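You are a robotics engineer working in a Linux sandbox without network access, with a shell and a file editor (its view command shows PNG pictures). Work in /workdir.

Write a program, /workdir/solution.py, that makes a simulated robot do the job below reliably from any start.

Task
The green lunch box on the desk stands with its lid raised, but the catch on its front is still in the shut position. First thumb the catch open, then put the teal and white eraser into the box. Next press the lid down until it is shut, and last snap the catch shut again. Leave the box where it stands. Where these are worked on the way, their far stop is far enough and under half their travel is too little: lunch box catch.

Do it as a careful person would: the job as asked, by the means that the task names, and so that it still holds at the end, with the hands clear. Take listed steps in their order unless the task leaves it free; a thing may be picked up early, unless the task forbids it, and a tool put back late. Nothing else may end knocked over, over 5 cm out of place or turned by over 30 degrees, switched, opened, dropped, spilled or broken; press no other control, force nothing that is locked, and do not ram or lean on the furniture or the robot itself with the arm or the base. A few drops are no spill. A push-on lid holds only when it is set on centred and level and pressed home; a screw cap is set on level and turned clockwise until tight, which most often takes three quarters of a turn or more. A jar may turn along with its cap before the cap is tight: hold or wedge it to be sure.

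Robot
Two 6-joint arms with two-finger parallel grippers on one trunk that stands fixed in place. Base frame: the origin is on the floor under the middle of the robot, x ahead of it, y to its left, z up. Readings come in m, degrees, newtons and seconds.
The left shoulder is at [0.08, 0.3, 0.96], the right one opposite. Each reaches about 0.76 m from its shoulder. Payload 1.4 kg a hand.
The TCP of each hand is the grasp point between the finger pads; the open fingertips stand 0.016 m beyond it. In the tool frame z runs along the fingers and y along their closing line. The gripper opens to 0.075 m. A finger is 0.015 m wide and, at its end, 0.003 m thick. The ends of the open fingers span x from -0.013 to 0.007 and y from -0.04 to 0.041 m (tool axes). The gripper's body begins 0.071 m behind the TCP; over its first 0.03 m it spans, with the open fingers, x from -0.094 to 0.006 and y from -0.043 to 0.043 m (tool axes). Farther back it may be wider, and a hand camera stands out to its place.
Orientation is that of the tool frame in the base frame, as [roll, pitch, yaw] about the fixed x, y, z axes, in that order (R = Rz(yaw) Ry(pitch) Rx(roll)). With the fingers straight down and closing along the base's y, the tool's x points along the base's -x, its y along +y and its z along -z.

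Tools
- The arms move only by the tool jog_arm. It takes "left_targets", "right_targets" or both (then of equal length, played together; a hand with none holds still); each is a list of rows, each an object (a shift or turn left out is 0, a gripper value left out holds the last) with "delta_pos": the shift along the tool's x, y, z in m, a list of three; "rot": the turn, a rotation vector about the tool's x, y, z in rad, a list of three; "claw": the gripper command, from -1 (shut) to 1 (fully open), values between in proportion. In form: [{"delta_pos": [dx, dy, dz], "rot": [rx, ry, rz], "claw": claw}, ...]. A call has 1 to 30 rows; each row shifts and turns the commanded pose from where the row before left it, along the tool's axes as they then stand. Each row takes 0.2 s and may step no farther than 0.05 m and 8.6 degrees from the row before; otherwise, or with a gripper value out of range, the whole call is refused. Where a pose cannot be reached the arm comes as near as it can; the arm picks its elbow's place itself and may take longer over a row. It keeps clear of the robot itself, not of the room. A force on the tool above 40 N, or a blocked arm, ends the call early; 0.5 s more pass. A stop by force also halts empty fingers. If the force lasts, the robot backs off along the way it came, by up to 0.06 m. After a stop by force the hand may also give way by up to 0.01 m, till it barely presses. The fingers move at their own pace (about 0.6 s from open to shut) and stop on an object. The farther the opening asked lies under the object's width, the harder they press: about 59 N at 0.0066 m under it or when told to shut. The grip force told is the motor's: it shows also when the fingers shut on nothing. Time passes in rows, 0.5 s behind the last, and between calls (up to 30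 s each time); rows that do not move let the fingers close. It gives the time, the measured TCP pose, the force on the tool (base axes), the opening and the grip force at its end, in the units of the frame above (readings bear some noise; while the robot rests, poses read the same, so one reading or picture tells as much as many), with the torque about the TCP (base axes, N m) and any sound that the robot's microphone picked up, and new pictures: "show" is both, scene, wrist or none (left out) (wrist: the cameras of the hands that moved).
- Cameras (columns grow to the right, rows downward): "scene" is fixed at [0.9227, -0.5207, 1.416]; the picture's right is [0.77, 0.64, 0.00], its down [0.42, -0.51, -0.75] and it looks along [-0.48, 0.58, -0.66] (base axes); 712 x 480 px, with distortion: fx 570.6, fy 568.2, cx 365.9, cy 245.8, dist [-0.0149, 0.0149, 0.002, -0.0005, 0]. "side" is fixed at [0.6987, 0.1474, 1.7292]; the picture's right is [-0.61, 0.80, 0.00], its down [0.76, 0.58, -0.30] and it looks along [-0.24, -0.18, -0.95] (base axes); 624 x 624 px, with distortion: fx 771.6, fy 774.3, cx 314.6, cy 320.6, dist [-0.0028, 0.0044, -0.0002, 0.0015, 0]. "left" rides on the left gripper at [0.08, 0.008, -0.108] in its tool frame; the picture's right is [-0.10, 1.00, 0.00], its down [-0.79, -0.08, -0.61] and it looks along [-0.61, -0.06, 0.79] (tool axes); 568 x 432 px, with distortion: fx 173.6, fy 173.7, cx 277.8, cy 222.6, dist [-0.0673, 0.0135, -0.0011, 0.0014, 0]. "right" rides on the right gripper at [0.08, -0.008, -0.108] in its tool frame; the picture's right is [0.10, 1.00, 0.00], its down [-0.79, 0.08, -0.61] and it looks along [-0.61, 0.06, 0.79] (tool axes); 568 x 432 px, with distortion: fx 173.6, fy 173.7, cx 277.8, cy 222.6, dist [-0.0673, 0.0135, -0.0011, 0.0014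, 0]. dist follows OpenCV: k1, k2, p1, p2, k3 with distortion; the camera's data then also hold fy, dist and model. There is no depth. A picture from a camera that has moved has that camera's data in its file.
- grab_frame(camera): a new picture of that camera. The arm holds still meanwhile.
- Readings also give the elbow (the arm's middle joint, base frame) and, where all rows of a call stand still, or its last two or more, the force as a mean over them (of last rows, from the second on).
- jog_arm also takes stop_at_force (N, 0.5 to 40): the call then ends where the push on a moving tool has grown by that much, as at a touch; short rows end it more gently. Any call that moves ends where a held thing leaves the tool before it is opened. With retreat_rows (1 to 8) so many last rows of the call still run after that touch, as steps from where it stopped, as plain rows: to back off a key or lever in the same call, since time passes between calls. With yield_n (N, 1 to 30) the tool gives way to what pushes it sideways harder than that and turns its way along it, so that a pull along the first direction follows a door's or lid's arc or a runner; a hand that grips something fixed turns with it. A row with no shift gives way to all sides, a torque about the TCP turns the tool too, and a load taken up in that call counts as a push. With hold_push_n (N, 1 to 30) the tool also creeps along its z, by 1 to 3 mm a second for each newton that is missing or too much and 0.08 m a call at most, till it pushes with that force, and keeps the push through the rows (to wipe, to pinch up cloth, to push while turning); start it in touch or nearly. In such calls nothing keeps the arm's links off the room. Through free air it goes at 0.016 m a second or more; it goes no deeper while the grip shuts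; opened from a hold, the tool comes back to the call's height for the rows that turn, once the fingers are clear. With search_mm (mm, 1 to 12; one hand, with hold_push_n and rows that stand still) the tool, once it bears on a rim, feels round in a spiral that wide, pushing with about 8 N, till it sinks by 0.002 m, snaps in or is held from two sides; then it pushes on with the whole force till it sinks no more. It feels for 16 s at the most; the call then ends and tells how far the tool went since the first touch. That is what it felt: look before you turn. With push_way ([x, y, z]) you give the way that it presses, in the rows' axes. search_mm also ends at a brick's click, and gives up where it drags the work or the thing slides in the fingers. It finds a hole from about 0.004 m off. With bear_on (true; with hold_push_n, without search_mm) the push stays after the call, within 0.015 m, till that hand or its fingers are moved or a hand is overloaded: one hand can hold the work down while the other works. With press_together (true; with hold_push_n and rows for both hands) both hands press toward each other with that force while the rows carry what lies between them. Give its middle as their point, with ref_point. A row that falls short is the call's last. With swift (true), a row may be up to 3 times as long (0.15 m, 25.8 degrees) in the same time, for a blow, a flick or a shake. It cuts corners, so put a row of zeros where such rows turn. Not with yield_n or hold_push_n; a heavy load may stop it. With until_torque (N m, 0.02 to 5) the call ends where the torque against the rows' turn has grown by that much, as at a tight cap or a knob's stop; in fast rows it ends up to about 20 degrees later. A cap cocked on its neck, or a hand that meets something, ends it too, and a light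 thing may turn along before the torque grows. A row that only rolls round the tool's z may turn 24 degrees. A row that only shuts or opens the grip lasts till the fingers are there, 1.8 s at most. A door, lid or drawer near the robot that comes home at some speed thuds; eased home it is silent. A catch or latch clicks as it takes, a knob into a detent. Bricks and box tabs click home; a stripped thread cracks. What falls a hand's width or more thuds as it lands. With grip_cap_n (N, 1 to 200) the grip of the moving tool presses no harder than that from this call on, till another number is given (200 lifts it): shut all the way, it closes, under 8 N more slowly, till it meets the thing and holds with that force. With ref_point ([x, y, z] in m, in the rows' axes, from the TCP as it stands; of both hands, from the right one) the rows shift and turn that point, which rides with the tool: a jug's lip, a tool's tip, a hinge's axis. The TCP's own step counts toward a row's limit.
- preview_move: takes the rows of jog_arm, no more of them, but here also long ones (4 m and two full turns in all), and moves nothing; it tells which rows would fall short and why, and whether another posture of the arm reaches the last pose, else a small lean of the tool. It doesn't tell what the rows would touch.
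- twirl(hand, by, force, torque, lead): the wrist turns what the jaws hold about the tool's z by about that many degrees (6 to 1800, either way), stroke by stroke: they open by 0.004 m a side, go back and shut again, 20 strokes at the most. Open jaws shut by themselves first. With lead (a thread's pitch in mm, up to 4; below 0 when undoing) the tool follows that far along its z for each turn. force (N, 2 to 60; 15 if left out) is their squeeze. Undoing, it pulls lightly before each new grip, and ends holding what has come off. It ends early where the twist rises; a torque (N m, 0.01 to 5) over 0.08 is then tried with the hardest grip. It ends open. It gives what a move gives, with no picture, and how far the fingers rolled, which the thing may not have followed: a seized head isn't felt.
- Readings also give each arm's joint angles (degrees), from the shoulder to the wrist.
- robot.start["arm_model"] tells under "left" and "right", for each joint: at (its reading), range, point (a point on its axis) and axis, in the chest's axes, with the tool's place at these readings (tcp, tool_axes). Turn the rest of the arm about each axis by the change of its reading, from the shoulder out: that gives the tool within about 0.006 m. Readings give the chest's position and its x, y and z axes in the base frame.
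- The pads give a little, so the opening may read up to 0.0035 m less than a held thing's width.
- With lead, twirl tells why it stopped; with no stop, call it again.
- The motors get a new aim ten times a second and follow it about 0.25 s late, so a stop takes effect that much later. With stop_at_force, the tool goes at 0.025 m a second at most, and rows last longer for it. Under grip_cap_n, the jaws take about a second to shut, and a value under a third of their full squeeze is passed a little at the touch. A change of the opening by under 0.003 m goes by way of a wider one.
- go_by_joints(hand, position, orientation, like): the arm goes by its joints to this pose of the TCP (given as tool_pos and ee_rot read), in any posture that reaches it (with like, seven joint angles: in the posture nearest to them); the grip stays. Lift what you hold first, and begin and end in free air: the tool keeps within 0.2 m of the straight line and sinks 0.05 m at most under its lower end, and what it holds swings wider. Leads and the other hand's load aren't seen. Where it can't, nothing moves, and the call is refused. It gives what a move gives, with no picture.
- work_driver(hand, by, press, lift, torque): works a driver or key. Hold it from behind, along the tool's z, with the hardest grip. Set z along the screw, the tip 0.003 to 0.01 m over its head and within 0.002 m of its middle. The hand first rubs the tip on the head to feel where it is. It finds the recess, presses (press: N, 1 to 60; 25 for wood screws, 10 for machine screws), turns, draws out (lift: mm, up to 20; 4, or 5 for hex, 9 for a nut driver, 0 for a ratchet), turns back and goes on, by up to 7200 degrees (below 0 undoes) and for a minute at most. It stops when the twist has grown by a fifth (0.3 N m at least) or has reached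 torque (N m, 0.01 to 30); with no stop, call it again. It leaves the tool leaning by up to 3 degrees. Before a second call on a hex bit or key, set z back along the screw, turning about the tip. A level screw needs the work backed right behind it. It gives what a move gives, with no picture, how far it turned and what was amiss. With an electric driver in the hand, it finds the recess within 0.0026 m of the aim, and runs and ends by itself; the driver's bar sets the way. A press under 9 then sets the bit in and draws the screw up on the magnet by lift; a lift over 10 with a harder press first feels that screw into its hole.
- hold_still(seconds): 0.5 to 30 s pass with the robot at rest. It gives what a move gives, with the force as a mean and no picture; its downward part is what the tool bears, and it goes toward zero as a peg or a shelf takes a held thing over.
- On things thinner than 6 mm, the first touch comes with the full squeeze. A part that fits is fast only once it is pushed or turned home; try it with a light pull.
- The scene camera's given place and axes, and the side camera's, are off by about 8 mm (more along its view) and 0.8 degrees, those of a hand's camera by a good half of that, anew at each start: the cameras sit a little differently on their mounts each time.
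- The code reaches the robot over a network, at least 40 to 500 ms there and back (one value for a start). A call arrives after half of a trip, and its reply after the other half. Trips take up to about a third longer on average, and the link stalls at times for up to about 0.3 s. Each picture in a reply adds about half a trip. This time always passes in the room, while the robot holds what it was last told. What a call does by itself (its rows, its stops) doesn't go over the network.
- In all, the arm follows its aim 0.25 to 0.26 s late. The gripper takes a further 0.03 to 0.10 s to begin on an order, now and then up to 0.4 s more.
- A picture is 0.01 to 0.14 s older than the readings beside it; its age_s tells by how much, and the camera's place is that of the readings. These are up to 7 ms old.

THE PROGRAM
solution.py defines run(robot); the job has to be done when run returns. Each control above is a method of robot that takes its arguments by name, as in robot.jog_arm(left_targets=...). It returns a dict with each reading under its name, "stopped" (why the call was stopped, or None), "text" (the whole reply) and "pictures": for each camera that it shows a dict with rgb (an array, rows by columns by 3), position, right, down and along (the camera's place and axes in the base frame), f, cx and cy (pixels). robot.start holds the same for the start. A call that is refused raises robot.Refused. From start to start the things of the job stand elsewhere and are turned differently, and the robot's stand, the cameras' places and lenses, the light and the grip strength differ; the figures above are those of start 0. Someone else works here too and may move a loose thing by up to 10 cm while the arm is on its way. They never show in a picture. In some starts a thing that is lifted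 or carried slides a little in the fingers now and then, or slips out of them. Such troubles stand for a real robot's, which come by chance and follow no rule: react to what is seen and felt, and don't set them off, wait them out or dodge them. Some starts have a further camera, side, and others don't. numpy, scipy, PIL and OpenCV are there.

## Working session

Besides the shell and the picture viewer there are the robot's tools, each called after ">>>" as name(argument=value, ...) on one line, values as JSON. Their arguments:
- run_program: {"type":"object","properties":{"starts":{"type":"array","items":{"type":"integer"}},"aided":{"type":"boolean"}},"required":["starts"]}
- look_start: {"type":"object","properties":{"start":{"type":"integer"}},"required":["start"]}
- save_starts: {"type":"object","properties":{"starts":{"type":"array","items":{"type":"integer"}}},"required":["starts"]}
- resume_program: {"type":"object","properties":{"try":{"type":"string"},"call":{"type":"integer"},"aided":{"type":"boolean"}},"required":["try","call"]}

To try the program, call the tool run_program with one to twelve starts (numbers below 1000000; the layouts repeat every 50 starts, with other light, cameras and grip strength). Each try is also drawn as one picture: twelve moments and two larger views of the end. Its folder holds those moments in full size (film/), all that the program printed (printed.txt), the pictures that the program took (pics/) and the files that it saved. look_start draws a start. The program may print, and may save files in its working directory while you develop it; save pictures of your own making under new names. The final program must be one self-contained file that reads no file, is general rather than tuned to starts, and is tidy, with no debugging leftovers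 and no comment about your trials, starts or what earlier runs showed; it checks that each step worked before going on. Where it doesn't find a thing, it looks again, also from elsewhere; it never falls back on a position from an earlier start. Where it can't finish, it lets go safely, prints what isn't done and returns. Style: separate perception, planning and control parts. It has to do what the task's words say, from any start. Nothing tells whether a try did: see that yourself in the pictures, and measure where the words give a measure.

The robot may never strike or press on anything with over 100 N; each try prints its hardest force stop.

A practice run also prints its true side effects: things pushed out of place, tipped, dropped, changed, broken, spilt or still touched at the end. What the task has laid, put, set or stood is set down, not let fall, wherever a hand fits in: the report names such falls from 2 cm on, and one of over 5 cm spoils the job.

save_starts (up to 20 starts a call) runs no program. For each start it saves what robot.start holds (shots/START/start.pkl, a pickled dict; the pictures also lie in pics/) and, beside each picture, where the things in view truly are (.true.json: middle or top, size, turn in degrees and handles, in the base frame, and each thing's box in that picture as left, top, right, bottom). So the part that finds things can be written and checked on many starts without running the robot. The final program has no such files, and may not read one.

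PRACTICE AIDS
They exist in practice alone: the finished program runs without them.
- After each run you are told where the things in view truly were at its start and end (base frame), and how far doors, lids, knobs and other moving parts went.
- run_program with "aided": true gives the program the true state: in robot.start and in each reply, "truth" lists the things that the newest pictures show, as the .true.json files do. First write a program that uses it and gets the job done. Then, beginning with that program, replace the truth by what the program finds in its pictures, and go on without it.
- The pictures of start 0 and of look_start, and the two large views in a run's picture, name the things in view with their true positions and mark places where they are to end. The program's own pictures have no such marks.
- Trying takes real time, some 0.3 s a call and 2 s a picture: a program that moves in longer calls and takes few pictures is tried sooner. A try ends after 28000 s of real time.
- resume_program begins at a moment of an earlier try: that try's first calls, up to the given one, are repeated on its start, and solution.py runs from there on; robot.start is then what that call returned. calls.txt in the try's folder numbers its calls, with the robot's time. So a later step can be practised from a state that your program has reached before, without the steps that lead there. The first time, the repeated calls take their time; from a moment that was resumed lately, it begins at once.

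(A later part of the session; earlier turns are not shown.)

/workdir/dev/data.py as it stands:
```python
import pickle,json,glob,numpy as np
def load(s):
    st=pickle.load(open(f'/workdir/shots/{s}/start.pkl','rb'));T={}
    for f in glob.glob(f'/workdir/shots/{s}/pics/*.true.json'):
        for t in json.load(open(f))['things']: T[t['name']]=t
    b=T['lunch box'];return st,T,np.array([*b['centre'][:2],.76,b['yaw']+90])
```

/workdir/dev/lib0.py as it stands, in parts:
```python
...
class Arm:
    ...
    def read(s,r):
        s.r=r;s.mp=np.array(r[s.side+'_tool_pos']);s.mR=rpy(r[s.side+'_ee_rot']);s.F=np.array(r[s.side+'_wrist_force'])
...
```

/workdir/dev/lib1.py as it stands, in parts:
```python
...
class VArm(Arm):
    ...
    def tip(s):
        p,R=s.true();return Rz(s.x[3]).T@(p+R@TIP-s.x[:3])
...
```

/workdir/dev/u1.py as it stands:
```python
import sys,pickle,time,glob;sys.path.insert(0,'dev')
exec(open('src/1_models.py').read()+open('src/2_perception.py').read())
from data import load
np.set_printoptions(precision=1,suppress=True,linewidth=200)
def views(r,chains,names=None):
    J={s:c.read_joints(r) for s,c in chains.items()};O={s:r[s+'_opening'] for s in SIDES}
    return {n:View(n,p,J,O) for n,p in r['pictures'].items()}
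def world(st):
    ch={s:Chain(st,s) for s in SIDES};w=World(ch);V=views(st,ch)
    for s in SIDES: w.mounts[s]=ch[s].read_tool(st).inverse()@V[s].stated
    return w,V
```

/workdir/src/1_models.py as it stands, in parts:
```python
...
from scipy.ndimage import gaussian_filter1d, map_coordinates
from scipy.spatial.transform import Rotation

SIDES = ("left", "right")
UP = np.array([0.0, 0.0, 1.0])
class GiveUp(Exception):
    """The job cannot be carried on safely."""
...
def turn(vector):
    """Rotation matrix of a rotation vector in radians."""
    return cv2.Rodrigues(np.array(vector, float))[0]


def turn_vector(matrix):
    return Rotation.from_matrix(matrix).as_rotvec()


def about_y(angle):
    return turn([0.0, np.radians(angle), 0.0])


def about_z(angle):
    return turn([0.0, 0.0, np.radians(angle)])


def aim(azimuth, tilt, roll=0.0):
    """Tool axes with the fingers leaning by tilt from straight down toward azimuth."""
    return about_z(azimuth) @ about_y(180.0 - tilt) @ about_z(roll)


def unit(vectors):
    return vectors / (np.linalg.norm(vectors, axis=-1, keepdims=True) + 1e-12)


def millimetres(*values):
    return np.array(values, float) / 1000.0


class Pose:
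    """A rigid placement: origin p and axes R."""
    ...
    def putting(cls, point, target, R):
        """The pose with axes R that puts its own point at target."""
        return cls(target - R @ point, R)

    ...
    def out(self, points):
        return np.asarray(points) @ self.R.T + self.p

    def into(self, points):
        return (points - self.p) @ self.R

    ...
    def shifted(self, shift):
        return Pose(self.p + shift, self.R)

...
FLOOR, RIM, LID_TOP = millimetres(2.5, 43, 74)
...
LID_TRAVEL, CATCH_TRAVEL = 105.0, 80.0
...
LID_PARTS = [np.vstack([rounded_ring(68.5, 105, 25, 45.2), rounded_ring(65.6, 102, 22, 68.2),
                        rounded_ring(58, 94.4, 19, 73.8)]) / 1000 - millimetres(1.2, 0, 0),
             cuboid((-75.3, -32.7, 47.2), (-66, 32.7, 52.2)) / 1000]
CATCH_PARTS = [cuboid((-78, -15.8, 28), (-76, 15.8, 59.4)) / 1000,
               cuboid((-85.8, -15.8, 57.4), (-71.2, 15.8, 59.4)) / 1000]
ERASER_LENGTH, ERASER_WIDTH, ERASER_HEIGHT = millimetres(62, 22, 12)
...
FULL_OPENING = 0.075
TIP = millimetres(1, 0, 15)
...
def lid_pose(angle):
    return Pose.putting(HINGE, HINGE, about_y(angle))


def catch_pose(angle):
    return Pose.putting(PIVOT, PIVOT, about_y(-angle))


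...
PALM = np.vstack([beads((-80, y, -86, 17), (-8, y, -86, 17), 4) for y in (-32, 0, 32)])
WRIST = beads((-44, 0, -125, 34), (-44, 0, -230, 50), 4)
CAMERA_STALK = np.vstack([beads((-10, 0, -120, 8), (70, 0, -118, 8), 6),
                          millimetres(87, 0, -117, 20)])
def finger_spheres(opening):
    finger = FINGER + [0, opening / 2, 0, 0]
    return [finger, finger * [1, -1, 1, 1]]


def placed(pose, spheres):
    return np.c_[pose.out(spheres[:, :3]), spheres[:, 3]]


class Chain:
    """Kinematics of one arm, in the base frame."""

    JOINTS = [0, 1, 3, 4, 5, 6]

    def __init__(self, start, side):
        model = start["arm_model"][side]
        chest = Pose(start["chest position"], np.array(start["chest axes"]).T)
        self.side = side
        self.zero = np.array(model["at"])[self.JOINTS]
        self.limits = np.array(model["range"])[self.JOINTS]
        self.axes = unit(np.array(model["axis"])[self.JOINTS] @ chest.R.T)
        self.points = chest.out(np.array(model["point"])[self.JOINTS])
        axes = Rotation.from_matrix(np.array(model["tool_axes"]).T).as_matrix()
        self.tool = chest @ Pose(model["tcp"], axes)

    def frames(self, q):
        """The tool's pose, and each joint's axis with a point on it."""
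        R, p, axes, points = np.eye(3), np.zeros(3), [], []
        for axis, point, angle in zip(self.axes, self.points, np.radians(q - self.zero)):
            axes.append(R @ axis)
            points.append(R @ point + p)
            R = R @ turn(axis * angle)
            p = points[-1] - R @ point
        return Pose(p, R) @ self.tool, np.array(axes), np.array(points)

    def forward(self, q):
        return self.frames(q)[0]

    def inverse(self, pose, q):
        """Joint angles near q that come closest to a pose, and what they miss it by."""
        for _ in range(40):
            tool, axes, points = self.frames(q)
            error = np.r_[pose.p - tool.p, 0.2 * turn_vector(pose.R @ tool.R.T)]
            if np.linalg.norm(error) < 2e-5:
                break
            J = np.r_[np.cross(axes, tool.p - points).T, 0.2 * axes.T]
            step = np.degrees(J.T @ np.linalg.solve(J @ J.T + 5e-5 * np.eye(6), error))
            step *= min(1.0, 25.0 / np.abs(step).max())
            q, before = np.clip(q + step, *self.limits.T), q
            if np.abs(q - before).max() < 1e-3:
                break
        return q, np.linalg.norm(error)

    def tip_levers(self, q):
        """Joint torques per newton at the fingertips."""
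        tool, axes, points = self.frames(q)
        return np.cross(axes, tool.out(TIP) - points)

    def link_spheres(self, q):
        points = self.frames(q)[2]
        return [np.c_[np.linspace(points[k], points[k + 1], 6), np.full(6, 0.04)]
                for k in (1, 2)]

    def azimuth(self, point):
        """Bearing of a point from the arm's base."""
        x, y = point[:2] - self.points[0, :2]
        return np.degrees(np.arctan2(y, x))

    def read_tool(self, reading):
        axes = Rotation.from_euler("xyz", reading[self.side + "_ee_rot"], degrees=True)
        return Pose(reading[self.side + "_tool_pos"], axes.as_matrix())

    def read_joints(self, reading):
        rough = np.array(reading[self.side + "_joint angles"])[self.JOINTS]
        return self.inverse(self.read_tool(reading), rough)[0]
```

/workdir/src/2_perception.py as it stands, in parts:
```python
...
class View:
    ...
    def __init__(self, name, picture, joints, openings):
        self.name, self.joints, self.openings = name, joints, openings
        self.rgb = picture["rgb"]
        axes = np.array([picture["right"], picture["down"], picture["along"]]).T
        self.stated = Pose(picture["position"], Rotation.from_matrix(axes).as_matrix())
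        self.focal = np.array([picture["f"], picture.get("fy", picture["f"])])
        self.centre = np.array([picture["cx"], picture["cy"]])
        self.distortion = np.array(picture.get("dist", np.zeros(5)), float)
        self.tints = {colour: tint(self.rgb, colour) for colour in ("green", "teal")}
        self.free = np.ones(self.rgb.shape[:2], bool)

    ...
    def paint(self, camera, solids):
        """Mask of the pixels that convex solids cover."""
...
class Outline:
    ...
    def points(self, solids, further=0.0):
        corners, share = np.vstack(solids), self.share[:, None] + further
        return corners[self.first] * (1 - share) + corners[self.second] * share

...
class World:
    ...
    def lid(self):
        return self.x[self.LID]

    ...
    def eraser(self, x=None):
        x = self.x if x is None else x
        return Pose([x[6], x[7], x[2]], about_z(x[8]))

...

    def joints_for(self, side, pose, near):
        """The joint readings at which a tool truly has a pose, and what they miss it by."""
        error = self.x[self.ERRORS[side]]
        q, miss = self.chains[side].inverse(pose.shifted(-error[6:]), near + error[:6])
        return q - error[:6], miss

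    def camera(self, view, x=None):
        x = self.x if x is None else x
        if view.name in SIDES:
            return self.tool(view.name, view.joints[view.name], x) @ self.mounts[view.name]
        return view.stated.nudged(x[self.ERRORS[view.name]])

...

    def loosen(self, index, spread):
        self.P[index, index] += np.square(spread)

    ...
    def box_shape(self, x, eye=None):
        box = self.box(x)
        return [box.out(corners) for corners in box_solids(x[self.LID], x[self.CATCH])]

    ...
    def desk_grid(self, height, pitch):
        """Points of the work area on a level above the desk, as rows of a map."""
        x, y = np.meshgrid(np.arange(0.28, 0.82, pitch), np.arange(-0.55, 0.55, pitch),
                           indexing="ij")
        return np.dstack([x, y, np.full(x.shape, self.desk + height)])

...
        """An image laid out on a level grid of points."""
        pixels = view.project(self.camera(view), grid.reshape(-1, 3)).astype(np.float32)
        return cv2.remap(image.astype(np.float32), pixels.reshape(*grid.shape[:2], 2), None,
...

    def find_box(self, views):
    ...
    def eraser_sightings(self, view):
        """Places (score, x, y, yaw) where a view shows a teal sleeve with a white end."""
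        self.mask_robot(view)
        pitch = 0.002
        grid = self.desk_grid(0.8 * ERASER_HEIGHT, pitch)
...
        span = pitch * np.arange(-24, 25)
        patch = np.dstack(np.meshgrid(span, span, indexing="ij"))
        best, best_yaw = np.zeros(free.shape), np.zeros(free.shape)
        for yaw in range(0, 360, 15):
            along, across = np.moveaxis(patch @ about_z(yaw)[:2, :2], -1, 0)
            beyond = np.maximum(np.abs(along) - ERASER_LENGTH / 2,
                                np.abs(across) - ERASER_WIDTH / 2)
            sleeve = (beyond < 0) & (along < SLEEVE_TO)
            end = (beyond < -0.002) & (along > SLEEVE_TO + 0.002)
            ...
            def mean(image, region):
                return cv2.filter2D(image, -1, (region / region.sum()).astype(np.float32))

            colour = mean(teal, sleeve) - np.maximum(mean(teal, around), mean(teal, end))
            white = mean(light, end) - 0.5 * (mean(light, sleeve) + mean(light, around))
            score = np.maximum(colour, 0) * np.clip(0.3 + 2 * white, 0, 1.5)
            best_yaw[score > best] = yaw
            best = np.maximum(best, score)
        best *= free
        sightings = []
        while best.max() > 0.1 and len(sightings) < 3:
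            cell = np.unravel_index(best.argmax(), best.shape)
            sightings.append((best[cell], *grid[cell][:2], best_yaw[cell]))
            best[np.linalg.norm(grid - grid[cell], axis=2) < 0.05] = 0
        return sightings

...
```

View /workdir/dev/m1.png

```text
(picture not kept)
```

```bash
cd /workdir; python3 - <<'E'
import re
s=open('src/2_perception.py').read()
s=s.replace('''        return cv2.remap(image.astype(np.float32), pixels.reshape(*grid.shape[:2], 2), None,
                         cv2.INTER_LINEAR)
''','''        return cv2.remap(image.astype(np.float32), pixels.reshape(*grid.shape[:2], 2), None,
                         cv2.INTER_LINEAR, borderValue=float(np.median(image) * outside))
''').replace('''    def from_above(self, view, grid, image):
        """An image laid out on a level grid of points."""''','''    def from_above(self, view, grid, image, outside=0):
        """An image laid out on a level grid of points."""''')
s=s.replace('''cv2.INTER_LINEAR, borderValue=float(np.median(image) * outside))''','''cv2.INTER_LINEAR, borderValue=float(outside))''')
s=s.replace('''        teal = self.from_above(view, grid, np.clip(view.tints["teal"][1], -0.15, 0.35))
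        light = self.from_above(view, grid, np.log(view.rgb.min(2) + 20.0))
        free = self.from_above(view, grid, view.free)
''','''        teal, light = np.clip(view.tints["teal"][1], -0.15, 0.35), np.log(view.rgb.min(2) + 20.0)
        teal, light = (self.from_above(view, grid, image, np.median(image))
                       for image in (teal, light))
        _, patches, stats, _ = cv2.connectedComponentsWithStats(np.uint8(teal > 0.18))
        teal[(patches > 0) & (stats[patches, cv2.CC_STAT_AREA] * pitch ** 2 > 0.003)] = 0
        box = view.paint(self.camera(view), self.box_shape(self.x))
        free = (self.from_above(view, grid, view.free) > 0.5) & (
            (self.from_above(view, grid, box) < 0.5) | self.in_box(grid))
''').replace("best *= free > 0.5","best *= free").replace("best.max() > 0.03","best.max() > 0.1")
s=s.replace('''    def loosen(self''','''    def in_box(self, points):
        """Whether points lie over the floor of the box."""
        return np.all(np.abs(self.box().into(points)[..., :2]) < (0.062, 0.098), axis=-1)

    def loosen(self''')
s=s.replace("np.arange(0.25, 0.90, pitch)","np.arange(0.28, 0.82, pitch)")
open('src/2_perception.py','w').write(s)
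E
cat > src/3_planning.py <<'E'
# --------------------------------------------------------------------------------------
# Planning
# --------------------------------------------------------------------------------------

def wall_distance(points, low, high, inset):
    """Distance to the thin, round-cornered wall of the box or the lid."""
    corner = np.abs(points[:, :2]) - (0.044, 0.080)
    outward = (np.linalg.norm(np.maximum(corner, 0), axis=1)
               + np.minimum(corner.max(1), 0) - 0.025)
    share = np.clip((points[:, 2] - low) / (high - low), 0, 1)
    across = np.abs(outward + inset[0] + share * (inset[1] - inset[0])) - 0.0015
    beyond = np.maximum(low - points[:, 2], points[:, 2] - high)
    return np.hypot(np.maximum(across, 0), np.maximum(beyond, 0))


def block_distance(points, corners):
    outside = np.maximum(corners.min(0) - points, points - corners.max(0))
    return np.linalg.norm(np.maximum(outside, 0), axis=1)


class Stop:
    """A tool pose to be passed, with the state of the hand and the box at that moment.

    The first `touching` metres of the fingers are meant to meet the box.
    """

    def __init__(self, pose, opening=0.0, touching=0.0, lid=None, load=None):
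        self.pose, self.opening, self.touching = pose, opening, touching
        self.lid, self.load = lid, load


class Plan:
    """Named stops of one arm in the frame of a thing, with the joint angles found."""

    def __init__(self, side, cost, **stops):
        self.side, self.cost, self.stops = side, cost, stops
        self.joints, self.spheres = {}, None

    def __getitem__(self, name):
        return self.stops[name].pose


class Planner:
    """Chooses postures and routes that the arms reach and that keep them clear."""

    HOOK = millimetres(-70.5, 0, 59.4)
    LID_RIM = millimetres(-69.7, 0, 45.2)
    LID_BACK = millimetres((-75.3, 0, 52.2), (-66.8, 0, 68.2), (-59.1, 0, 73.8))
    TIPPING_GAP = 0.05
    CARRY_HEIGHT = 0.06

    def __init__(self, world):
        self.world = world

    def arm_spheres(self, side, q, opening):
        hand = np.vstack(finger_spheres(opening) + [PALM, WRIST, CAMERA_STALK])
        return np.vstack([placed(self.world.tool(side, q), hand)]
                         + self.world.chains[side].link_spheres(q))

    def clearance(self, side, q, stop, other=None):
        """Least room between an arm and the desk, the box and the other arm's spheres."""
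        world = self.world
        spheres, tool = self.arm_spheres(side, q, stop.opening), world.tool(side, q)
        if stop.load is not None:
            spheres = np.vstack([spheres, placed(tool, stop.load)])
        behind_tip = TIP[2] - tool.into(spheres[:, :3])[:, 2]
        local = world.box().into(spheres[:, :3])
        in_lid = lid_pose(world.lid if stop.lid is None else stop.lid).into(local)
        box = np.min([wall_distance(local, 0.0, RIM, (0.0085, 0.0015)),
                      wall_distance(in_lid, 0.045, LID_TOP, (0.0015, 0.005)),
                      block_distance(in_lid, millimetres((-62, -96, 71), (60, 96, 74))),
                      block_distance(in_lid, LID_PARTS[1]),
                      block_distance(catch_pose(world.catch).into(local),
                                     np.vstack(CATCH_PARTS))], axis=0)
        room = [(box - spheres[:, 3])[behind_tip >= stop.touching - 0.03 * (stop.touching == 0)],
                (local[:, 2] - spheres[:, 3])[behind_tip > 0.05]]
        if other is not None:
            room.append([self.separation(spheres, other) - 0.012])
        return np.concatenate(room).min()

    @staticmethod
    def separation(first, second):
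        gaps = np.linalg.norm(first[:, None, :3] - second[None, :, :3], axis=2)
        return (gaps - first[:, None, 3] - second[None, :, 3]).min()

    def seed(self, side, pose):
        """A rough posture from which to solve for a pose."""
        chain = self.world.chains[side]
        bearing = chain.azimuth(pose.p)
        return chain.zero + [np.sign(chain.axes[0, 2]) * bearing, 15, 0, -25, 0, 0]

    def rate(self, plan, frame, other=None):
        """Solve a plan's stops and add to its cost for strain and for tight places."""
        chain, strain, room, q = self.world.chains[plan.side], 0.0, 1.0, None
        for name, stop in plan.stops.items():
            pose = frame @ stop.pose
            q, miss = self.world.joints_for(
                plan.side, pose, self.seed(plan.side, pose) if q is None else q)
            spare = np.minimum(q - chain.limits[:, 0], chain.limits[:, 1] - q)
            room = min(room, self.clearance(plan.side, q, stop, other))
            if miss > 0.001 or spare.min() < 6 or spare[2] < 22 or room < 0.002:
                return False
            strain = max(strain, np.sum((np.maximum(np.array([20, 20, 50, 20, 35, 20])
                                                    - spare, 0) / 15) ** 2))
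            plan.joints[name] = q
        plan.cost += strain + (max(0.016 - room, 0) / 0.006) ** 2
        return True

    def best(self, plans, frame, other=None, count=1):
        """The cheapest feasible plans."""
        chosen = []
        for plan in sorted(plans, key=lambda plan: plan.cost):
            if len(chosen) >= count and plan.cost >= chosen[-1].cost:
                break
            if self.rate(plan, frame, other):
                chosen = sorted(chosen + [plan], key=lambda plan: plan.cost)[:count]
        return chosen

    def best_pair(self, holds, works):
        """The cheapest pair of plans, one for each arm, that keep out of each other's way."""
        box, pairs = self.world.box(), []
        for holder, worker in (SIDES, SIDES[::-1]):
            options = [self.best(holds(holder), box, count=25),
                       self.best(works(worker), box, count=12)]
            for plan in itertools.chain(*options):
                joints = list(plan.joints.values())
                plan.spheres = np.vstack([self.arm_spheres(plan.side, q, 0.0)
                                          for q in (joints[0], joints[len(joints) // 2],
                                                    joints[-1])])
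            for hold, work in itertools.product(*options):
                room = self.separation(hold.spheres, work.spheres)
                if room > 0.012:
                    crowding = (max(0.04 - room, 0) / 0.012) ** 2
                    pairs.append((hold.cost + work.cost + crowding, hold, work))
        if not pairs:
            raise GiveUp("the two hands cannot both reach the box")
        return min(pairs, key=lambda pair: pair[0])[1:]

    def bearing(self, side, point):
        """The heading, in the box frame, along which an arm reaches a point of the box."""
        world = self.world
        return world.chains[side].azimuth(world.box().out(point)) - world.box_yaw

    def presses(self, side, places, height, lid):
        """Ways to bear down with the shut fingertips on a level face of the box."""
        sign = 1 if side == "left" else -1
        for (x, y), swing, tilt, roll in itertools.product(
                places, (-15, 0, 15, 30), range(20, 61, 10), (0, -45, 45, -90, 90)):
            point = np.array([x, sign * y, height])
            R = aim(self.bearing(side, point) - sign * swing, tilt, roll)
            press = Pose.putting(TIP, point, R)
            rise = max(RIM - height, 0) + 0.035
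            cost = (swing / 25) ** 2 + (tilt / 40) ** 2 + (roll / 120) ** 2 + (y / 0.08) ** 2
            yield Plan(side, cost,
                       above=Stop(press.shifted(rise * UP - 0.02 * R[:, 2]), lid=lid),
                       near=Stop(press.shifted(0.015 * UP), touching=0.01, lid=lid),
                       press=Stop(press, touching=0.035 * (height > RIM), lid=lid))

    def floor_holds(self, side):
        places = itertools.product((-0.025, 0.0, 0.025), (0.02, 0.045, 0.07))
        return self.presses(side, places, FLOOR, None)

    def lid_holds(self, side):
        places = itertools.product((-0.035, -0.01), (0.035, 0.06))
        return self.presses(side, places, LID_TOP, 0.0)

    def catch_openings(self, side):
        """Ways to hook the shut fingers behind the catch and lay it over."""
        for heading, tilt in itertools.product(range(-40, 41, 10), range(15, 61, 5)):
            R = aim(heading, tilt)
            hook = Pose.putting(millimetres(6, 0, 2), self.HOOK, R)
            flat = Pose.putting(TIP, catch_pose(CATCH_TRAVEL).out(millimetres(-76, 0, 51)), R)
            cost = (heading / 18) ** 2 + ((tilt - 20) / 25) ** 2
            yield Plan(side, cost,
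                       above=Stop(hook.shifted(millimetres(0, 0, 45))),
                       behind=Stop(hook.shifted(millimetres(7, 0, 4)), touching=0.04),
                       hook=Stop(hook, touching=0.04),
                       over=Stop(flat.shifted(millimetres(0, 0, 16)), touching=0.06),
                       flat=Stop(flat, touching=0.06))

    def catch_closings(self, side):
        """Ways to wedge the shut fingers under the catch, raise it and push it home."""
        path = dict(before=(-125, 30), low=(-118, 13), under=(-96, 13), rising=(-96, 30),
                    upright=(-91, 43), home=(-80, 50))
        for heading, tilt, roll in itertools.product(range(-30, 31, 10), range(35, 61, 5),
                                                     (-90, 90)):
            R = aim(heading, tilt, roll)
            cost = (heading / 15) ** 2 + ((tilt - 52) / 12) ** 2
            yield Plan(side, cost, **{
                name: Stop(Pose.putting(TIP, millimetres(x, 0, z), R), touching=0.05, lid=0.0)
                for name, (x, z) in path.items()})

    def behind_lid(self, R, angle, gap=0.0):
        """The pose whose upper finger lies on the back of the lid's front edge."""
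        along, upper = R[:, 2], R[:, 1] * np.sign(R[2, 1])
        back = lid_pose(angle).out(self.LID_BACK)
        lift = np.max((back - back[1]) @ upper) + gap - self.TIPPING_GAP / 2
        return Pose.putting(TIP, back[1] + 0.022 * along + lift * upper, R)

    def under_lid(self, R, angle, depth):
        """The pose whose lower finger carries the lid's rim, so far behind its tip."""
        along, upper = R[:, 2], R[:, 1] * np.sign(R[2, 1])
        rim = lid_pose(angle).out(self.LID_RIM)
        return Pose.putting(TIP, rim + depth * along + FULL_OPENING / 2 * upper, R)

    def lid_closings(self, side):
        """Ways to straddle the lid's edge, tip it forward and lower it on one finger."""
        start = self.world.lid
        for heading, first, last, roll in itertools.product(
                range(-20, 21, 10), range(30, 76, 5), (50, 58, 66), (-90, 90)):
            def axes(angle):
                return aim(heading, np.interp(angle, (10, start), (last, first)), roll)

            gap, R = self.TIPPING_GAP, axes(start)
            around = self.behind_lid(R, start, 0.012)
            stops = dict(before=Stop(around.shifted(-0.075 * R[:, 2]), gap),
                         around=Stop(around, gap, 0.085))
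            for angle in np.arange(start, 54, -7):
                stops[f"tip {angle:.0f}"] = Stop(self.behind_lid(axes(angle), angle, -0.002),
                                                 gap, 0.085, angle)
            for angle, depth in ((40, 35), (30, 28), (20, 22), (12, 16), (5, 11)):
                stops[f"lower {angle}"] = Stop(self.under_lid(axes(angle), angle, depth / 1000),
                                               FULL_OPENING, 0.085, angle)
            stops["out"] = Stop(stops["lower 5"].pose.shifted(millimetres(-25, 0, 0)),
                                FULL_OPENING, 0.085, 0.0)
            cost = (heading / 10) ** 2 + ((first - 40) / 15) ** 2 + ((last - 56) / 12) ** 2
            yield Plan(side, cost, **stops)

    def grasps(self, side):
        """Ways to take the eraser across its width or its length, in its own frame."""
        world = self.world
        bearing = world.chains[side].azimuth(world.eraser().p) - world.eraser_yaw
        for swing, tilt in itertools.product(range(-50, 51, 5), range(0, 51, 5)):
            heading = bearing + swing
            skew = (heading + 90) % 180 - 90
            lengthwise = abs(skew) > 45
            skew = 90 - abs(skew) if lengthwise else abs(skew)
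            if skew > (8 if lengthwise else 35):
                continue
            opening = FULL_OPENING if lengthwise else 0.045 + 0.0005 * skew
            grip = Pose.putting(TIP, millimetres(0, 0, 1.5), aim(heading, tilt))
            grip = grip.shifted(0.006 * np.sin(np.radians(tilt)) * about_z(heading)[:, 0])
            cost = (skew / 12) ** 2 + (swing / 40) ** 2 + ((tilt - 20) / 25) ** 2 + 3 * lengthwise
            plan = Plan(side, cost, above=Stop(grip.shifted(self.CARRY_HEIGHT * UP), opening),
                        grip=Stop(grip, opening))
            plan.tilt, plan.lengthwise = tilt, lengthwise
            plan.width = ERASER_LENGTH if lengthwise else world.eraser_section[0]
            yield plan

    def load(self, grasp):
        """Spheres of the eraser in the tool frame once the fingers have squared it."""
        level = aim(0, grasp.tilt)
        length = level[1] if grasp.lengthwise else level[0]
        middle = TIP + 0.006 * level[2]
        return np.c_[np.linspace(middle - 0.022 * length, middle + 0.022 * length, 5),
                     np.full(5, 0.012)]

    def puts(self, grasp):
        """Ways to set the grasped eraser down on the floor of the box."""
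        side, load = grasp.side, self.load(grasp)
        opening = min(grasp.width + 0.014, FULL_OPENING)
        for x, y, swing, lean in itertools.product((-0.02, 0.0, 0.02), np.arange(-0.06, 0.061, 0.02),
                                                   (-30, -15, 0, 15, 30), (-10, 0, 10, 20)):
            point = np.array([x, y, FLOOR + 0.002 + 0.0004 * abs(lean)])
            R = aim(self.bearing(side, point) + swing, grasp.tilt + lean)
            put = Pose.putting(TIP, point, R)
            cost = (swing / 40) ** 2 + (lean / 8) ** 2 + (x / 0.04) ** 2 + (y / 0.1) ** 2
            yield Plan(side, cost,
                       above=Stop(put.shifted(self.CARRY_HEIGHT * UP), opening, load=load),
                       put=Stop(put, opening, load=load))

    def transfer(self, side):
        """The cheapest grasp together with a way to put the eraser into the box, or None."""
        world, options, by_kind = self.world, [], {}
        for grasp in self.best(self.grasps(side), world.eraser(), count=30):
            kind = grasp.tilt, grasp.lengthwise
            if kind not in by_kind:
                by_kind[kind] = self.best(self.puts(grasp), world.box())
            options += [(grasp.cost + put.cost, grasp, put) for put in by_kind[kind]]
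        return min(options, key=lambda option: option[0])[1:] if options else None

    def route(self, side, start, goal, stop, other, low=False):
        """Joint waypoints from start to goal that keep clear, by way of a detour if need be."""
        world = self.world
        first, last = world.tool(side, start), world.tool(side, goal)
        back = -about_z(world.box_yaw)[:, 0]
        outward = np.array([0, 1.0 if side == "left" else -1.0, 0])
        half = world.tool(side, (start + goal) / 2)
        middle = Pose((first.p + last.p) / 2, half.R)
        detours = [[middle]] if low else [[]]
        for lift, retreat, aside in ((0, 0.05, 0), (0.04, 0, 0), (0.04, 0.06, 0), (0, 0.1, 0.04),
                                     (0.08, 0.08, 0.06), (0.14, 0.1, 0.05)):
            shift = lift * UP + retreat * back + aside * outward
            ends = [first.shifted(shift), last.shifted(shift)]
            detours += [[middle.shifted(shift)], ends[:1], ends[1:], ends]
        wanted = min(0.025, *(self.clearance(side, q, stop, other) - 0.002 for q in (start, goal)))
        lowest = min(first.p[2], last.p[2]) - 0.01
        best_room, best_path = 0.0, None
        for detour in detours:
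            path = [start]
            for pose in detour:
                near = start if pose.R is first.R else goal if pose.R is last.R else (start + goal) / 2
                path.append(world.joints_for(side, pose, near)[0])
            path.append(goal)
            steps = [q for a, b in zip(path, path[1:])
                     for q in np.linspace(a, b, 2 + int(np.abs(b - a).max() / 2.5))]
            room = min(min(self.clearance(side, q, stop, other),
                           wanted + world.tool(side, q).p[2] - lowest) for q in steps)
            if room >= wanted:
                return path[1:]
            if room > best_room:
                best_room, best_path = room, path[1:]
        if best_path is None:
            raise GiveUp(f"the {side} arm finds no clear route")
        return best_path


E
cat > dev/u5.py <<'E'
exec(open('dev/u1.py').read());exec(open('src/3_planning.py').read())
def desc(p,n):
    P=p[n];z=P.R[:,2];tip=P.out(TIP)*1000;az=np.degrees(np.arctan2(z[1],z[0]));t=np.degrees(np.arccos(-z[2]))
    roll=np.degrees(turn_vector(aim(az,t).T@P.R)[2])
    return f"{p.side[0]}{p.cost:.1f}({tip[0]:.0f},{tip[1]:.0f} a{az:.0f} t{t:.0f} r{roll:.0f})"
for s in eval(sys.argv[1]):
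    st,T,x=load(s);w,V=world(st);w.x[:4]=x;e=T['eraser'];w.x[6:9]=*e['centre'][:2],e['yaw'];P=Planner(w);t=time.time();o=f'{s} b{x[0]:.2f},{x[1]:.2f} '
    try: h,k=P.best_pair(P.floor_holds,P.catch_openings);o+=desc(h,'press')+desc(k,'hook')
    except GiveUp: o+='NONE'
    w.x[5]=80;tr=P.transfer('left');o+=' | '+(desc(tr[0],'grip')+desc(tr[1],'put') if tr else 'NONE')+' | '
    for lid in(75,105):
        w.x[4]=lid;b=P.best(itertools.chain(P.lid_closings('right'),P.lid_closings('left')),w.box());o+=f'{b[0].side[0]}{b[0].cost:.1f} ' if b else 'NONE '
    w.x[4]=0
    try: h,k=P.best_pair(P.lid_holds,P.catch_closings);o+='| '+desc(h,'press')+desc(k,'home')
    except GiveUp: o+='NONE'
    print(o,f'{time.time()-t:.0f}s',flush=True)
E
export OMP_NUM_THREADS=1; (python3 dev/u5.py "[8,0,10,11,21,26]" > /tmp/a.txt 2>&1 & python3 dev/u5.py "[3,15,16,27,1,5]" > /tmp/b.txt 2>&1; wait); cat /tmp/a.txt /tmp/b.txt
```

```text
Still running in the background as job /tmp/bash_jobs.1000/ae297cb7e0f3 (pid 2099).
```

```bash
cat /tmp/a.txt /tmp/b.txt; uptime
```

```text
8 b0.52,-0.15 NONE | l2.6(4,-0 a-7 t40 r0)l1.2(0,40 a-12 t40 r0) | r0.7 r0.7 | r0.6(-10,-35 a14 t20 r-45)l0.1(-80,0 a0 t55 r90) 121s
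0 b0.66,-0.09 r3.4(0,-45 a36 t40 r0)l3.5(-58,-5 a-20 t55 r0) | l8.0(-3,-2 a-151 t40 r0)l6.7(0,40 a-40 t50 r0) | r0.7 r9.3 | l2.1(-10,60 a-40 t50 r0)r0.0(-80,0 a0 t50 r90) 380s
3 b0.61,-0.10 l6.1(-25,45 a-49 t40 r-45)r0.4(-59,0 a0 t35 r0) | l5.9(-4,-1 a-160 t45 r0)l2.4(0,40 a-18 t45 r0) | r0.2 r1.2 | r1.0(-10,-35 a17 t20 r90)l0.1(-80,0 a0 t55 r90) 64s
15 b0.53,-0.14 NONE | l4.7(-4,1 a164 t45 r0)l2.2(0,20 a-15 t45 r0) | r0.6 r0.6 | r0.6(-10,-35 a12 t20 r-45)l0.2(-80,0 a0 t55 r90) 56s
16 b0.54,-0.12 NONE | l4.6(0,-4 a-89 t45 r0)l1.3(0,0 a1 t45 r0) | r0.0 r0.4 | r0.6(-10,-35 a30 t20 r-45)l0.0(-80,0 a0 t50 r90) 29s
27 b0.57,-0.15 NONE | l4.5(-0,4 a91 t45 r0)l3.9(0,20 a-10 t45 r-0) | r0.0 r0.6 | r0.6(-10,-35 a29 t20 r-45)l0.0(-80,0 a0 t50 r90) 53s
1 b0.52,-0.05 NONE | l4.2(0,4 a88 t40 r0)l0.8(0,20 a-6 t40 r0) | r0.0 r0.5 | r0.6(-10,-35 a26 t20 r-45)l0.0(-80,0 a0 t50 r90) 183s
 19:12:18 up  1:10,  0 users,  load average: 2.29, 1.98, 1.28
```

```bash
cd /workdir; kill -- -$(cat /tmp/bash_jobs.1000/ae297cb7e0f3/pid); python3 - <<'E'
s=open('src/1_models.py').read()
a=s.index('class Chain:');b=s.index('    def tip_levers')
s=s[:a]+'''class Chain:
    """Kinematics of one arm: a swivel, three parallel hinges, a wrist yaw and a roll."""

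    JOINTS = [0, 1, 3, 4, 5, 6]

    def __init__(self, start, side):
        model = start["arm_model"][side]
        chest = Pose(start["chest position"], np.array(start["chest axes"]).T)
        self.side = side
        self.zero = np.array(model["at"])[self.JOINTS]
        self.limits = np.array(model["range"])[self.JOINTS]
        self.axes = unit(np.array(model["axis"])[self.JOINTS] @ chest.R.T)
        self.points = chest.out(np.array(model["point"])[self.JOINTS])
        self.tool = chest @ Pose(model["tcp"], squared(np.array(model["tool_axes"]).T))

        hinge, yaw, roll = self.axes[[1, 4, 5]]
        self.wrist = self.points[5] + roll * ((self.points[4] - self.points[5]) @ roll)
        self.plane = squared(np.array([yaw, hinge, np.cross(yaw, hinge)]).T)
        self.yaw_offset = np.arcsin(-roll @ hinge)
        self.roll_axes = self.tool.R.T @ self.plane @ turn([self.yaw_offset, 0, 0])

    def frames(self, q):
        """The tool's pose, and each joint's axis with a point on it."""
        R, p, axes, points = np.eye(3), np.zeros(3), [], []
        for axis, point, angle in zip(self.axes, self.points, np.radians(q - self.zero)):
            axes.append(R @ axis)
            points.append(R @ point + p)
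            R = R @ turn(axis * angle)
            p = points[-1] - R @ point
        return Pose(p, R) @ self.tool, np.array(axes), np.array(points)

    def forward(self, q):
        return self.frames(q)[0]

    def inverse(self, pose):
        """Joint angles for a pose; out of reach, the elbow comes out straight."""
        base, wrist = self.points[0], pose.out(self.tool.into(self.wrist))
        swivel = np.radians(self.azimuth(wrist) - self.azimuth(self.wrist))
        unswivel = turn([0, 0, -swivel])
        M = self.plane.T @ unswivel @ pose.R @ self.roll_axes
        pitch, roll = np.arctan2(M[0, 2], M[2, 2]), np.arctan2(M[1, 0], M[1, 1])
        yaw = np.arcsin(np.clip(-M[1, 2], -1, 1)) - self.yaw_offset

        points = np.vstack([self.points[1:4], self.wrist, unswivel @ (wrist - base) + base])
        shoulder, elbow, cuff, rest, goal = points @ self.plane @ [1j, 0, 1]
        upper, fore = elbow - shoulder, cuff - elbow
        span = goal - (rest - cuff) * np.exp(1j * pitch) - shoulder
        cosine = (abs(span) ** 2 - abs(upper) ** 2 - abs(fore) ** 2) / (2 * abs(upper * fore))
        bend = np.arccos(np.clip(cosine, -1, 1)) - np.angle(fore / upper)
        lean = np.angle(span / (upper + fore * np.exp(1j * bend)))
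        return self.zero + np.degrees([swivel * self.axes[0, 2], lean, bend,
                                       pitch - lean - bend, yaw, roll])

    def spare(self, q):
        """How far each joint is from its nearer limit."""
        return np.minimum(q - self.limits[:, 0], self.limits[:, 1] - q)

'''+s[b:]
s=s.replace('''    def read_joints(self, reading):
        rough = np.array(reading[self.side + "_joint angles"])[self.JOINTS]
        return self.inverse(self.read_tool(reading), rough)[0]
''','''    def read_joints(self, reading):
        return self.inverse(self.read_tool(reading))
''')
s=s.replace('''def about_y(''','''def squared(matrix):
    """The rotation nearest to a matrix of rounded axes."""
    return Rotation.from_matrix(matrix).as_matrix()


def about_y(''')
s=s.replace("from scipy.spatial.transform","from scipy.spatial.distance import cdist\nfrom scipy.spatial.transform")
s=s.replace('''    def link_spheres(self, q):
        points = self.frames(q)[2]
        return [np.c_[np.linspace(points[k], points[k + 1], 6), np.full(6, 0.04)]
                for k in (1, 2)]
''','''    def link_spheres(self, q):
        """Spheres along the upper arm and along the forearm."""
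        joints = np.c_[self.frames(q)[2], np.full(6, 0.04)]
        share = np.linspace(0, 1, 6)[:, None]
        return [joints[k] + share * (joints[k + 1] - joints[k]) for k in (1, 2)]
''')
open('src/1_models.py','w').write(s)
s=open('src/2_perception.py').read()
a=s.index('    def joints_for');b=s.index('    def camera(')
s=s[:a]+'''    def joints_for(self, side, pose):
        """The joint readings at which a tool truly has a pose."""
        error = self.x[self.ERRORS[side]]
        return self.chains[side].inverse(pose.shifted(-error[6:])) - error[:6]

'''+s[b:]
s=s.replace('Rotation.from_matrix(axes).as_matrix())','squared(axes))')
open('src/2_perception.py','w').write(s)
s=open('src/3_planning.py').read()
a=s.index('    def arm_spheres');b=s.index('    def bearing(')
s=s[:a]+'''    def arm_spheres(self, side, q, opening):
        hand = np.vstack(finger_spheres(opening) + [PALM, WRIST, CAMERA_STALK])
        return np.vstack([placed(self.world.tool(side, q), hand)]
                         + self.world.chains[side].link_spheres(q))

    def clearance(self, tool, stop, other=None):
        """Least room between a hand and the desk, the box and the other arm's spheres."""
        world = self.world
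        hand = np.vstack(finger_spheres(stop.opening) + [PALM, WRIST, CAMERA_STALK, stop.load])
        radii, behind_tip = hand[:, 3], np.maximum(TIP[2] - hand[:, 2], 0)
        local = world.box().into(tool.out(hand[:, :3]))
        in_lid = lid_pose(world.lid if stop.lid is None else stop.lid).into(local)
        in_catch = catch_pose(world.catch).into(local)
        box = np.min([wall_distance(local, 0.0, RIM, (0.0085, 0.0015)),
                      wall_distance(in_lid, 0.045, LID_TOP, (0.0015, 0.005)),
                      block_distance(in_lid, (-0.062, -0.096, 0.071), (0.06, 0.096, LID_TOP)),
                      block_distance(in_lid, LID_PARTS[1][0], LID_PARTS[1][-1]),
                      block_distance(in_catch, CATCH_PARTS[0][0], CATCH_PARTS[0][-1]),
                      block_distance(in_catch, CATCH_PARTS[1][0], CATCH_PARTS[1][-1])], axis=0)
        room = min((box - radii)[behind_tip >= stop.touching].min(),
                   (local[:, 2] - radii)[behind_tip > 0.05].min())
        return room if other is None else min(room, separation(placed(tool, hand), other) - 0.01)

    def rate(self, plan, frame, other=None):
        """Solve a plan's stops and add to its cost for strain and for tight places."""
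        poses = [frame @ stop.pose for stop in plan.stops.values()]
        plan.joints = [self.world.joints_for(plan.side, pose) for pose in poses]
        spare = np.min([self.world.chains[plan.side].spare(q) for q in plan.joints], axis=0)
        if np.any(spare < self.LEAST_SPARE):
            return False
        room = np.inf
        for pose, stop in reversed(list(zip(poses, plan.stops.values()))):
            room = min(room, self.clearance(pose, stop, other))
            if room < 0.002:
                return False
        plan.cost += np.sum((np.maximum(self.EASY_SPARE - spare, 0) / 15) ** 2)
        plan.cost += (max(0.016 - room, 0) / 0.006) ** 2
        return True

    def best(self, plans, frame, other=None, count=1):
        """The cheapest feasible plans."""
        chosen = []
        for plan in sorted(plans, key=lambda plan: plan.cost):
            if len(chosen) >= count and plan.cost >= chosen[-1].cost:
                break
            if self.rate(plan, frame, other):
                chosen = sorted(chosen + [plan], key=lambda plan: plan.cost)[:count]
        return chosen

    def best_pair(self, holds, works):
        """The cheapest pair of plans, one for each arm, that keep out of each other's way."""
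        box, pairs = self.world.box(), []
        for holder, worker in (SIDES, SIDES[::-1]):
            holding = self.best(holds(holder), box, count=300)
            working = self.best(works(worker), box, count=40)
            for plan in holding + working:
                joints = plan.joints[-1:] if plan in holding else plan.joints[::2]
                plan.spheres = np.vstack([self.arm_spheres(plan.side, q, 0.0) for q in joints])
            pairs += itertools.product(holding, working)
        least, chosen = np.inf, None
        for hold, work in sorted(pairs, key=lambda pair: pair[0].cost + pair[1].cost):
            if hold.cost + work.cost >= least:
                break
            room = separation(hold.spheres, work.spheres)
            cost = hold.cost + work.cost + (max(0.035 - room, 0) / 0.01) ** 2
            if room > 0.01 and cost < least:
                least, chosen = cost, (hold, work)
        if chosen is None:
            raise GiveUp("the two hands cannot both reach the box")
        return chosen

'''+s[b:]
s=s.replace('''def block_distance(points, corners):
    outside = np.maximum(corners.min(0) - points, points - corners.max(0))
    return np.linalg.norm(np.maximum(outside, 0), axis=1)
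''','''def block_distance(points, low, high):
    return np.linalg.norm(points - np.clip(points, low, high), axis=1)


def separation(first, second):
    """Least room between two sets of spheres."""
    return (cdist(first[:, :3], second[:, :3]) - first[:, 3:] - second[:, 3]).min()
''')
s=s.replace("lid=None, load=None):","lid=None, load=np.zeros((0, 4))):").replace("self.joints, self.spheres = {}, None","self.joints = self.spheres = None")
s=s.replace("    CARRY_HEIGHT = 0.06\n","    CARRY_HEIGHT = 0.06\n    LEAST_SPARE = np.array([6, 6, 22, 6, 15, 6])\n    EASY_SPARE = np.array([20, 20, 50, 20, 35, 20])\n")
s=s.replace('''        wanted = min(0.025, *(self.clearance(side, q, stop, other) - 0.002 for q in (start, goal)))''','''        wanted = min(0.025, *(self.clearance(end, stop, other) - 0.002 for end in (first, last)))''')
s=s.replace('''            path = [start]
            for pose in detour:
                near = start if pose.R is first.R else goal if pose.R is last.R else (start + goal) / 2
                path.append(world.joints_for(side, pose, near)[0])
            path.append(goal)
            steps = [q for a, b in zip(path, path[1:])
                     for q in np.linspace(a, b, 2 + int(np.abs(b - a).max() / 2.5))]
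            room = min(min(self.clearance(side, q, stop, other),
                           wanted + world.tool(side, q).p[2] - lowest) for q in steps)
''','''            path = [start] + [world.joints_for(side, pose) for pose in detour] + [goal]
            if any(np.any(world.chains[side].spare(q) < self.LEAST_SPARE) for q in path[1:-1]):
                continue
            tools = [world.tool(side, q) for a, b in zip(path, path[1:])
                     for q in np.linspace(a, b, 2 + int(np.abs(b - a).max() / 2.5))]
            room = min(min(self.clearance(tool, stop, other), wanted + tool.p[2] - lowest)
                       for tool in tools)
''')
open('src/3_planning.py','w').write(s)
E
cat > dev/u6.py <<'E'
exec(open('dev/u1.py').read())
np.set_printoptions(precision=3)
for s in(8,0,24):
  st,T,x=load(s)
  for side in SIDES:
    c=Chain(st,side);E=[]
    for i in range(200):
        q=np.array([0,30,80,20,90,0])+np.random.uniform(-1,1,6)*[60,40,55,60,60,110];p=c.forward(q);q2=c.inverse(p);E.append(np.r_[abs(q-q2),np.array(c.forward(q2).gap(p))*[1000,1]])
    print(np.percentile(E,90,axis=0),c.read_joints(st)-np.array(st[side+'_joint angles'])[c.JOINTS])
E
python3 dev/u6.py;export OMP_NUM_THREADS=1; (timeout 250 python3 dev/u5.py "[8,0,10,11,21,26]" > /tmp/a.txt 2>&1 & timeout 250 python3 dev/u5.py "[3,15,16,27,1,5]" > /tmp/b.txt 2>&1; wait); cat /tmp/a.txt /tmp/b.txt
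```

```text
[0.006 0.019 0.036 0.019 0.005 0.006 0.083 0.003] [ 0.079 -0.009 -0.021 -0.063  0.004 -0.026]
[0.002 0.006 0.009 0.007 0.001 0.002 0.026 0.   ] [ 0.008 -0.037  0.102 -0.074  0.003 -0.088]
[0.006 0.023 0.038 0.023 0.005 0.007 0.084 0.002] [-0.019 -0.007  0.023 -0.018 -0.001 -0.012]
[0.005 0.016 0.027 0.017 0.005 0.005 0.064 0.003] [ 0.024 -0.049  0.     0.045 -0.     0.032]
[0.004 0.009 0.014 0.013 0.005 0.005 0.042 0.006] [-0.009 -0.091  0.074 -0.074 -0.     0.085]
[0.002 0.006 0.011 0.01  0.005 0.004 0.027 0.006] [ 0.019 -0.097  0.101 -0.003 -0.006  0.024]
8 b0.52,-0.15 l3.8(0,45 a-42 t40 r-45)r0.2(-60,0 a0 t30 r0) | l2.6(4,-0 a-7 t40 r0)l1.2(0,40 a-12 t40 r0) | r0.7 r0.7 | r0.6(-35,-35 a15 t20 r-45)l0.1(-80,0 a0 t55 r90) 27s
0 b0.66,-0.09 l7.3(-25,45 a-41 t40 r-45)r0.2(-60,0 a0 t30 r0) | l8.0(-3,-2 a-151 t40 r0)l6.7(0,40 a-40 t50 r0) | r0.7 r9.4 | l1.8(-35,35 a-43 t50 r0)r0.0(-80,0 a0 t50 r90) 25s
10 b0.60,-0.18 r2.8(-25,-45 a38 t30 r45)l4.1(-58,-5 a-20 t55 r0) | l3.1(4,1 a11 t40 r0)l9.0(0,40 a-39 t50 r0) | r0.1 r0.6 | r0.6(-35,-35 a10 t20 r-45)l1.6(-80,0 a-10 t60 r90) 17s
11 b0.57,-0.21 r3.9(0,-45 a34 t40 r45)l5.6(-59,-7 a-30 t55 r0) | NONE | r0.5 r0.5 | r0.6(-35,-35 a6 t20 r-45)l2.3(-80,0 a-20 t60 r90) 16s
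21 b0.58,-0.19 l7.1(-25,45 a-43 t40 r-45)r0.2(-60,0 a0 t30 r0) | NONE | r0.3 r0.5 | r0.6(-35,-35 a8 t20 r-45)l1.8(-80,0 a-20 t55 r90) 20s
26 b0.56,-0.21 l7.3(-25,45 a-43 t40 r-45)r0.2(-60,0 a0 t30 r0) | l5.7(4,-1 a-23 t40 r0)l7.0(0,40 a-42 t50 r-0) | r0.6 r0.6 | r0.6(-35,-35 a8 t20 r-45)l1.8(-80,0 a-20 t55 r90) 18s
3 b0.61,-0.10 l2.5(0,45 a-33 t40 r-45)r0.2(-60,0 a0 t30 r0) | l5.9(-4,-1 a-160 t45 r0)l2.4(0,40 a-18 t45 r0) | r0.3 r1.3 | r0.6(-35,-35 a18 t20 r-45)l0.1(-80,0 a0 t55 r90) 17s
15 b0.53,-0.14 l1.1(-25,45 a-45 t30 r-45)r0.8(-58,0 a0 t40 r0) | l4.7(-4,1 a164 t45 r0)l2.2(0,20 a-15 t45 r0) | r0.6 r0.6 | r0.6(-10,-35 a12 t20 r-45)l0.2(-80,0 a0 t55 r90) 23s
16 b0.54,-0.12 r1.4(-25,-45 a44 t30 r45)l1.3(-58,-2 a-10 t45 r0) | l4.6(0,-4 a-89 t45 r0)l1.3(0,0 a1 t45 r0) | r0.0 r0.4 | r0.6(-10,-35 a30 t20 r-45)l0.0(-80,0 a0 t50 r90) 17s
27 b0.57,-0.15 r1.4(-25,-45 a44 t30 r45)l1.7(-58,-2 a-10 t50 r0) | l4.5(-0,4 a91 t45 r0)l3.9(0,20 a-10 t45 r-0) | r0.0 r0.6 | r0.6(-10,-35 a29 t20 r-45)l0.0(-80,0 a0 t50 r90) 15s
1 b0.52,-0.05 l2.3(0,45 a-34 t40 r-45)r0.2(-60,0 a0 t30 r0) | l4.2(0,4 a88 t40 r0)l0.8(0,20 a-6 t40 r0) | r0.0 r0.5 | r0.6(-10,-35 a26 t20 r-45)l0.0(-80,0 a0 t50 r90) 27s
5 b0.57,-0.05 r3.2(0,-45 a37 t40 r45)l0.4(-59,0 a0 t35 r0) | l3.8(0,-4 a-89 t40 r0)l0.6(0,20 a-3 t40 r0) | r0.2 r1.2 | r0.6(-35,-35 a24 t20 r-45)l0.1(-80,0 a0 t55 r90) 22s
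```

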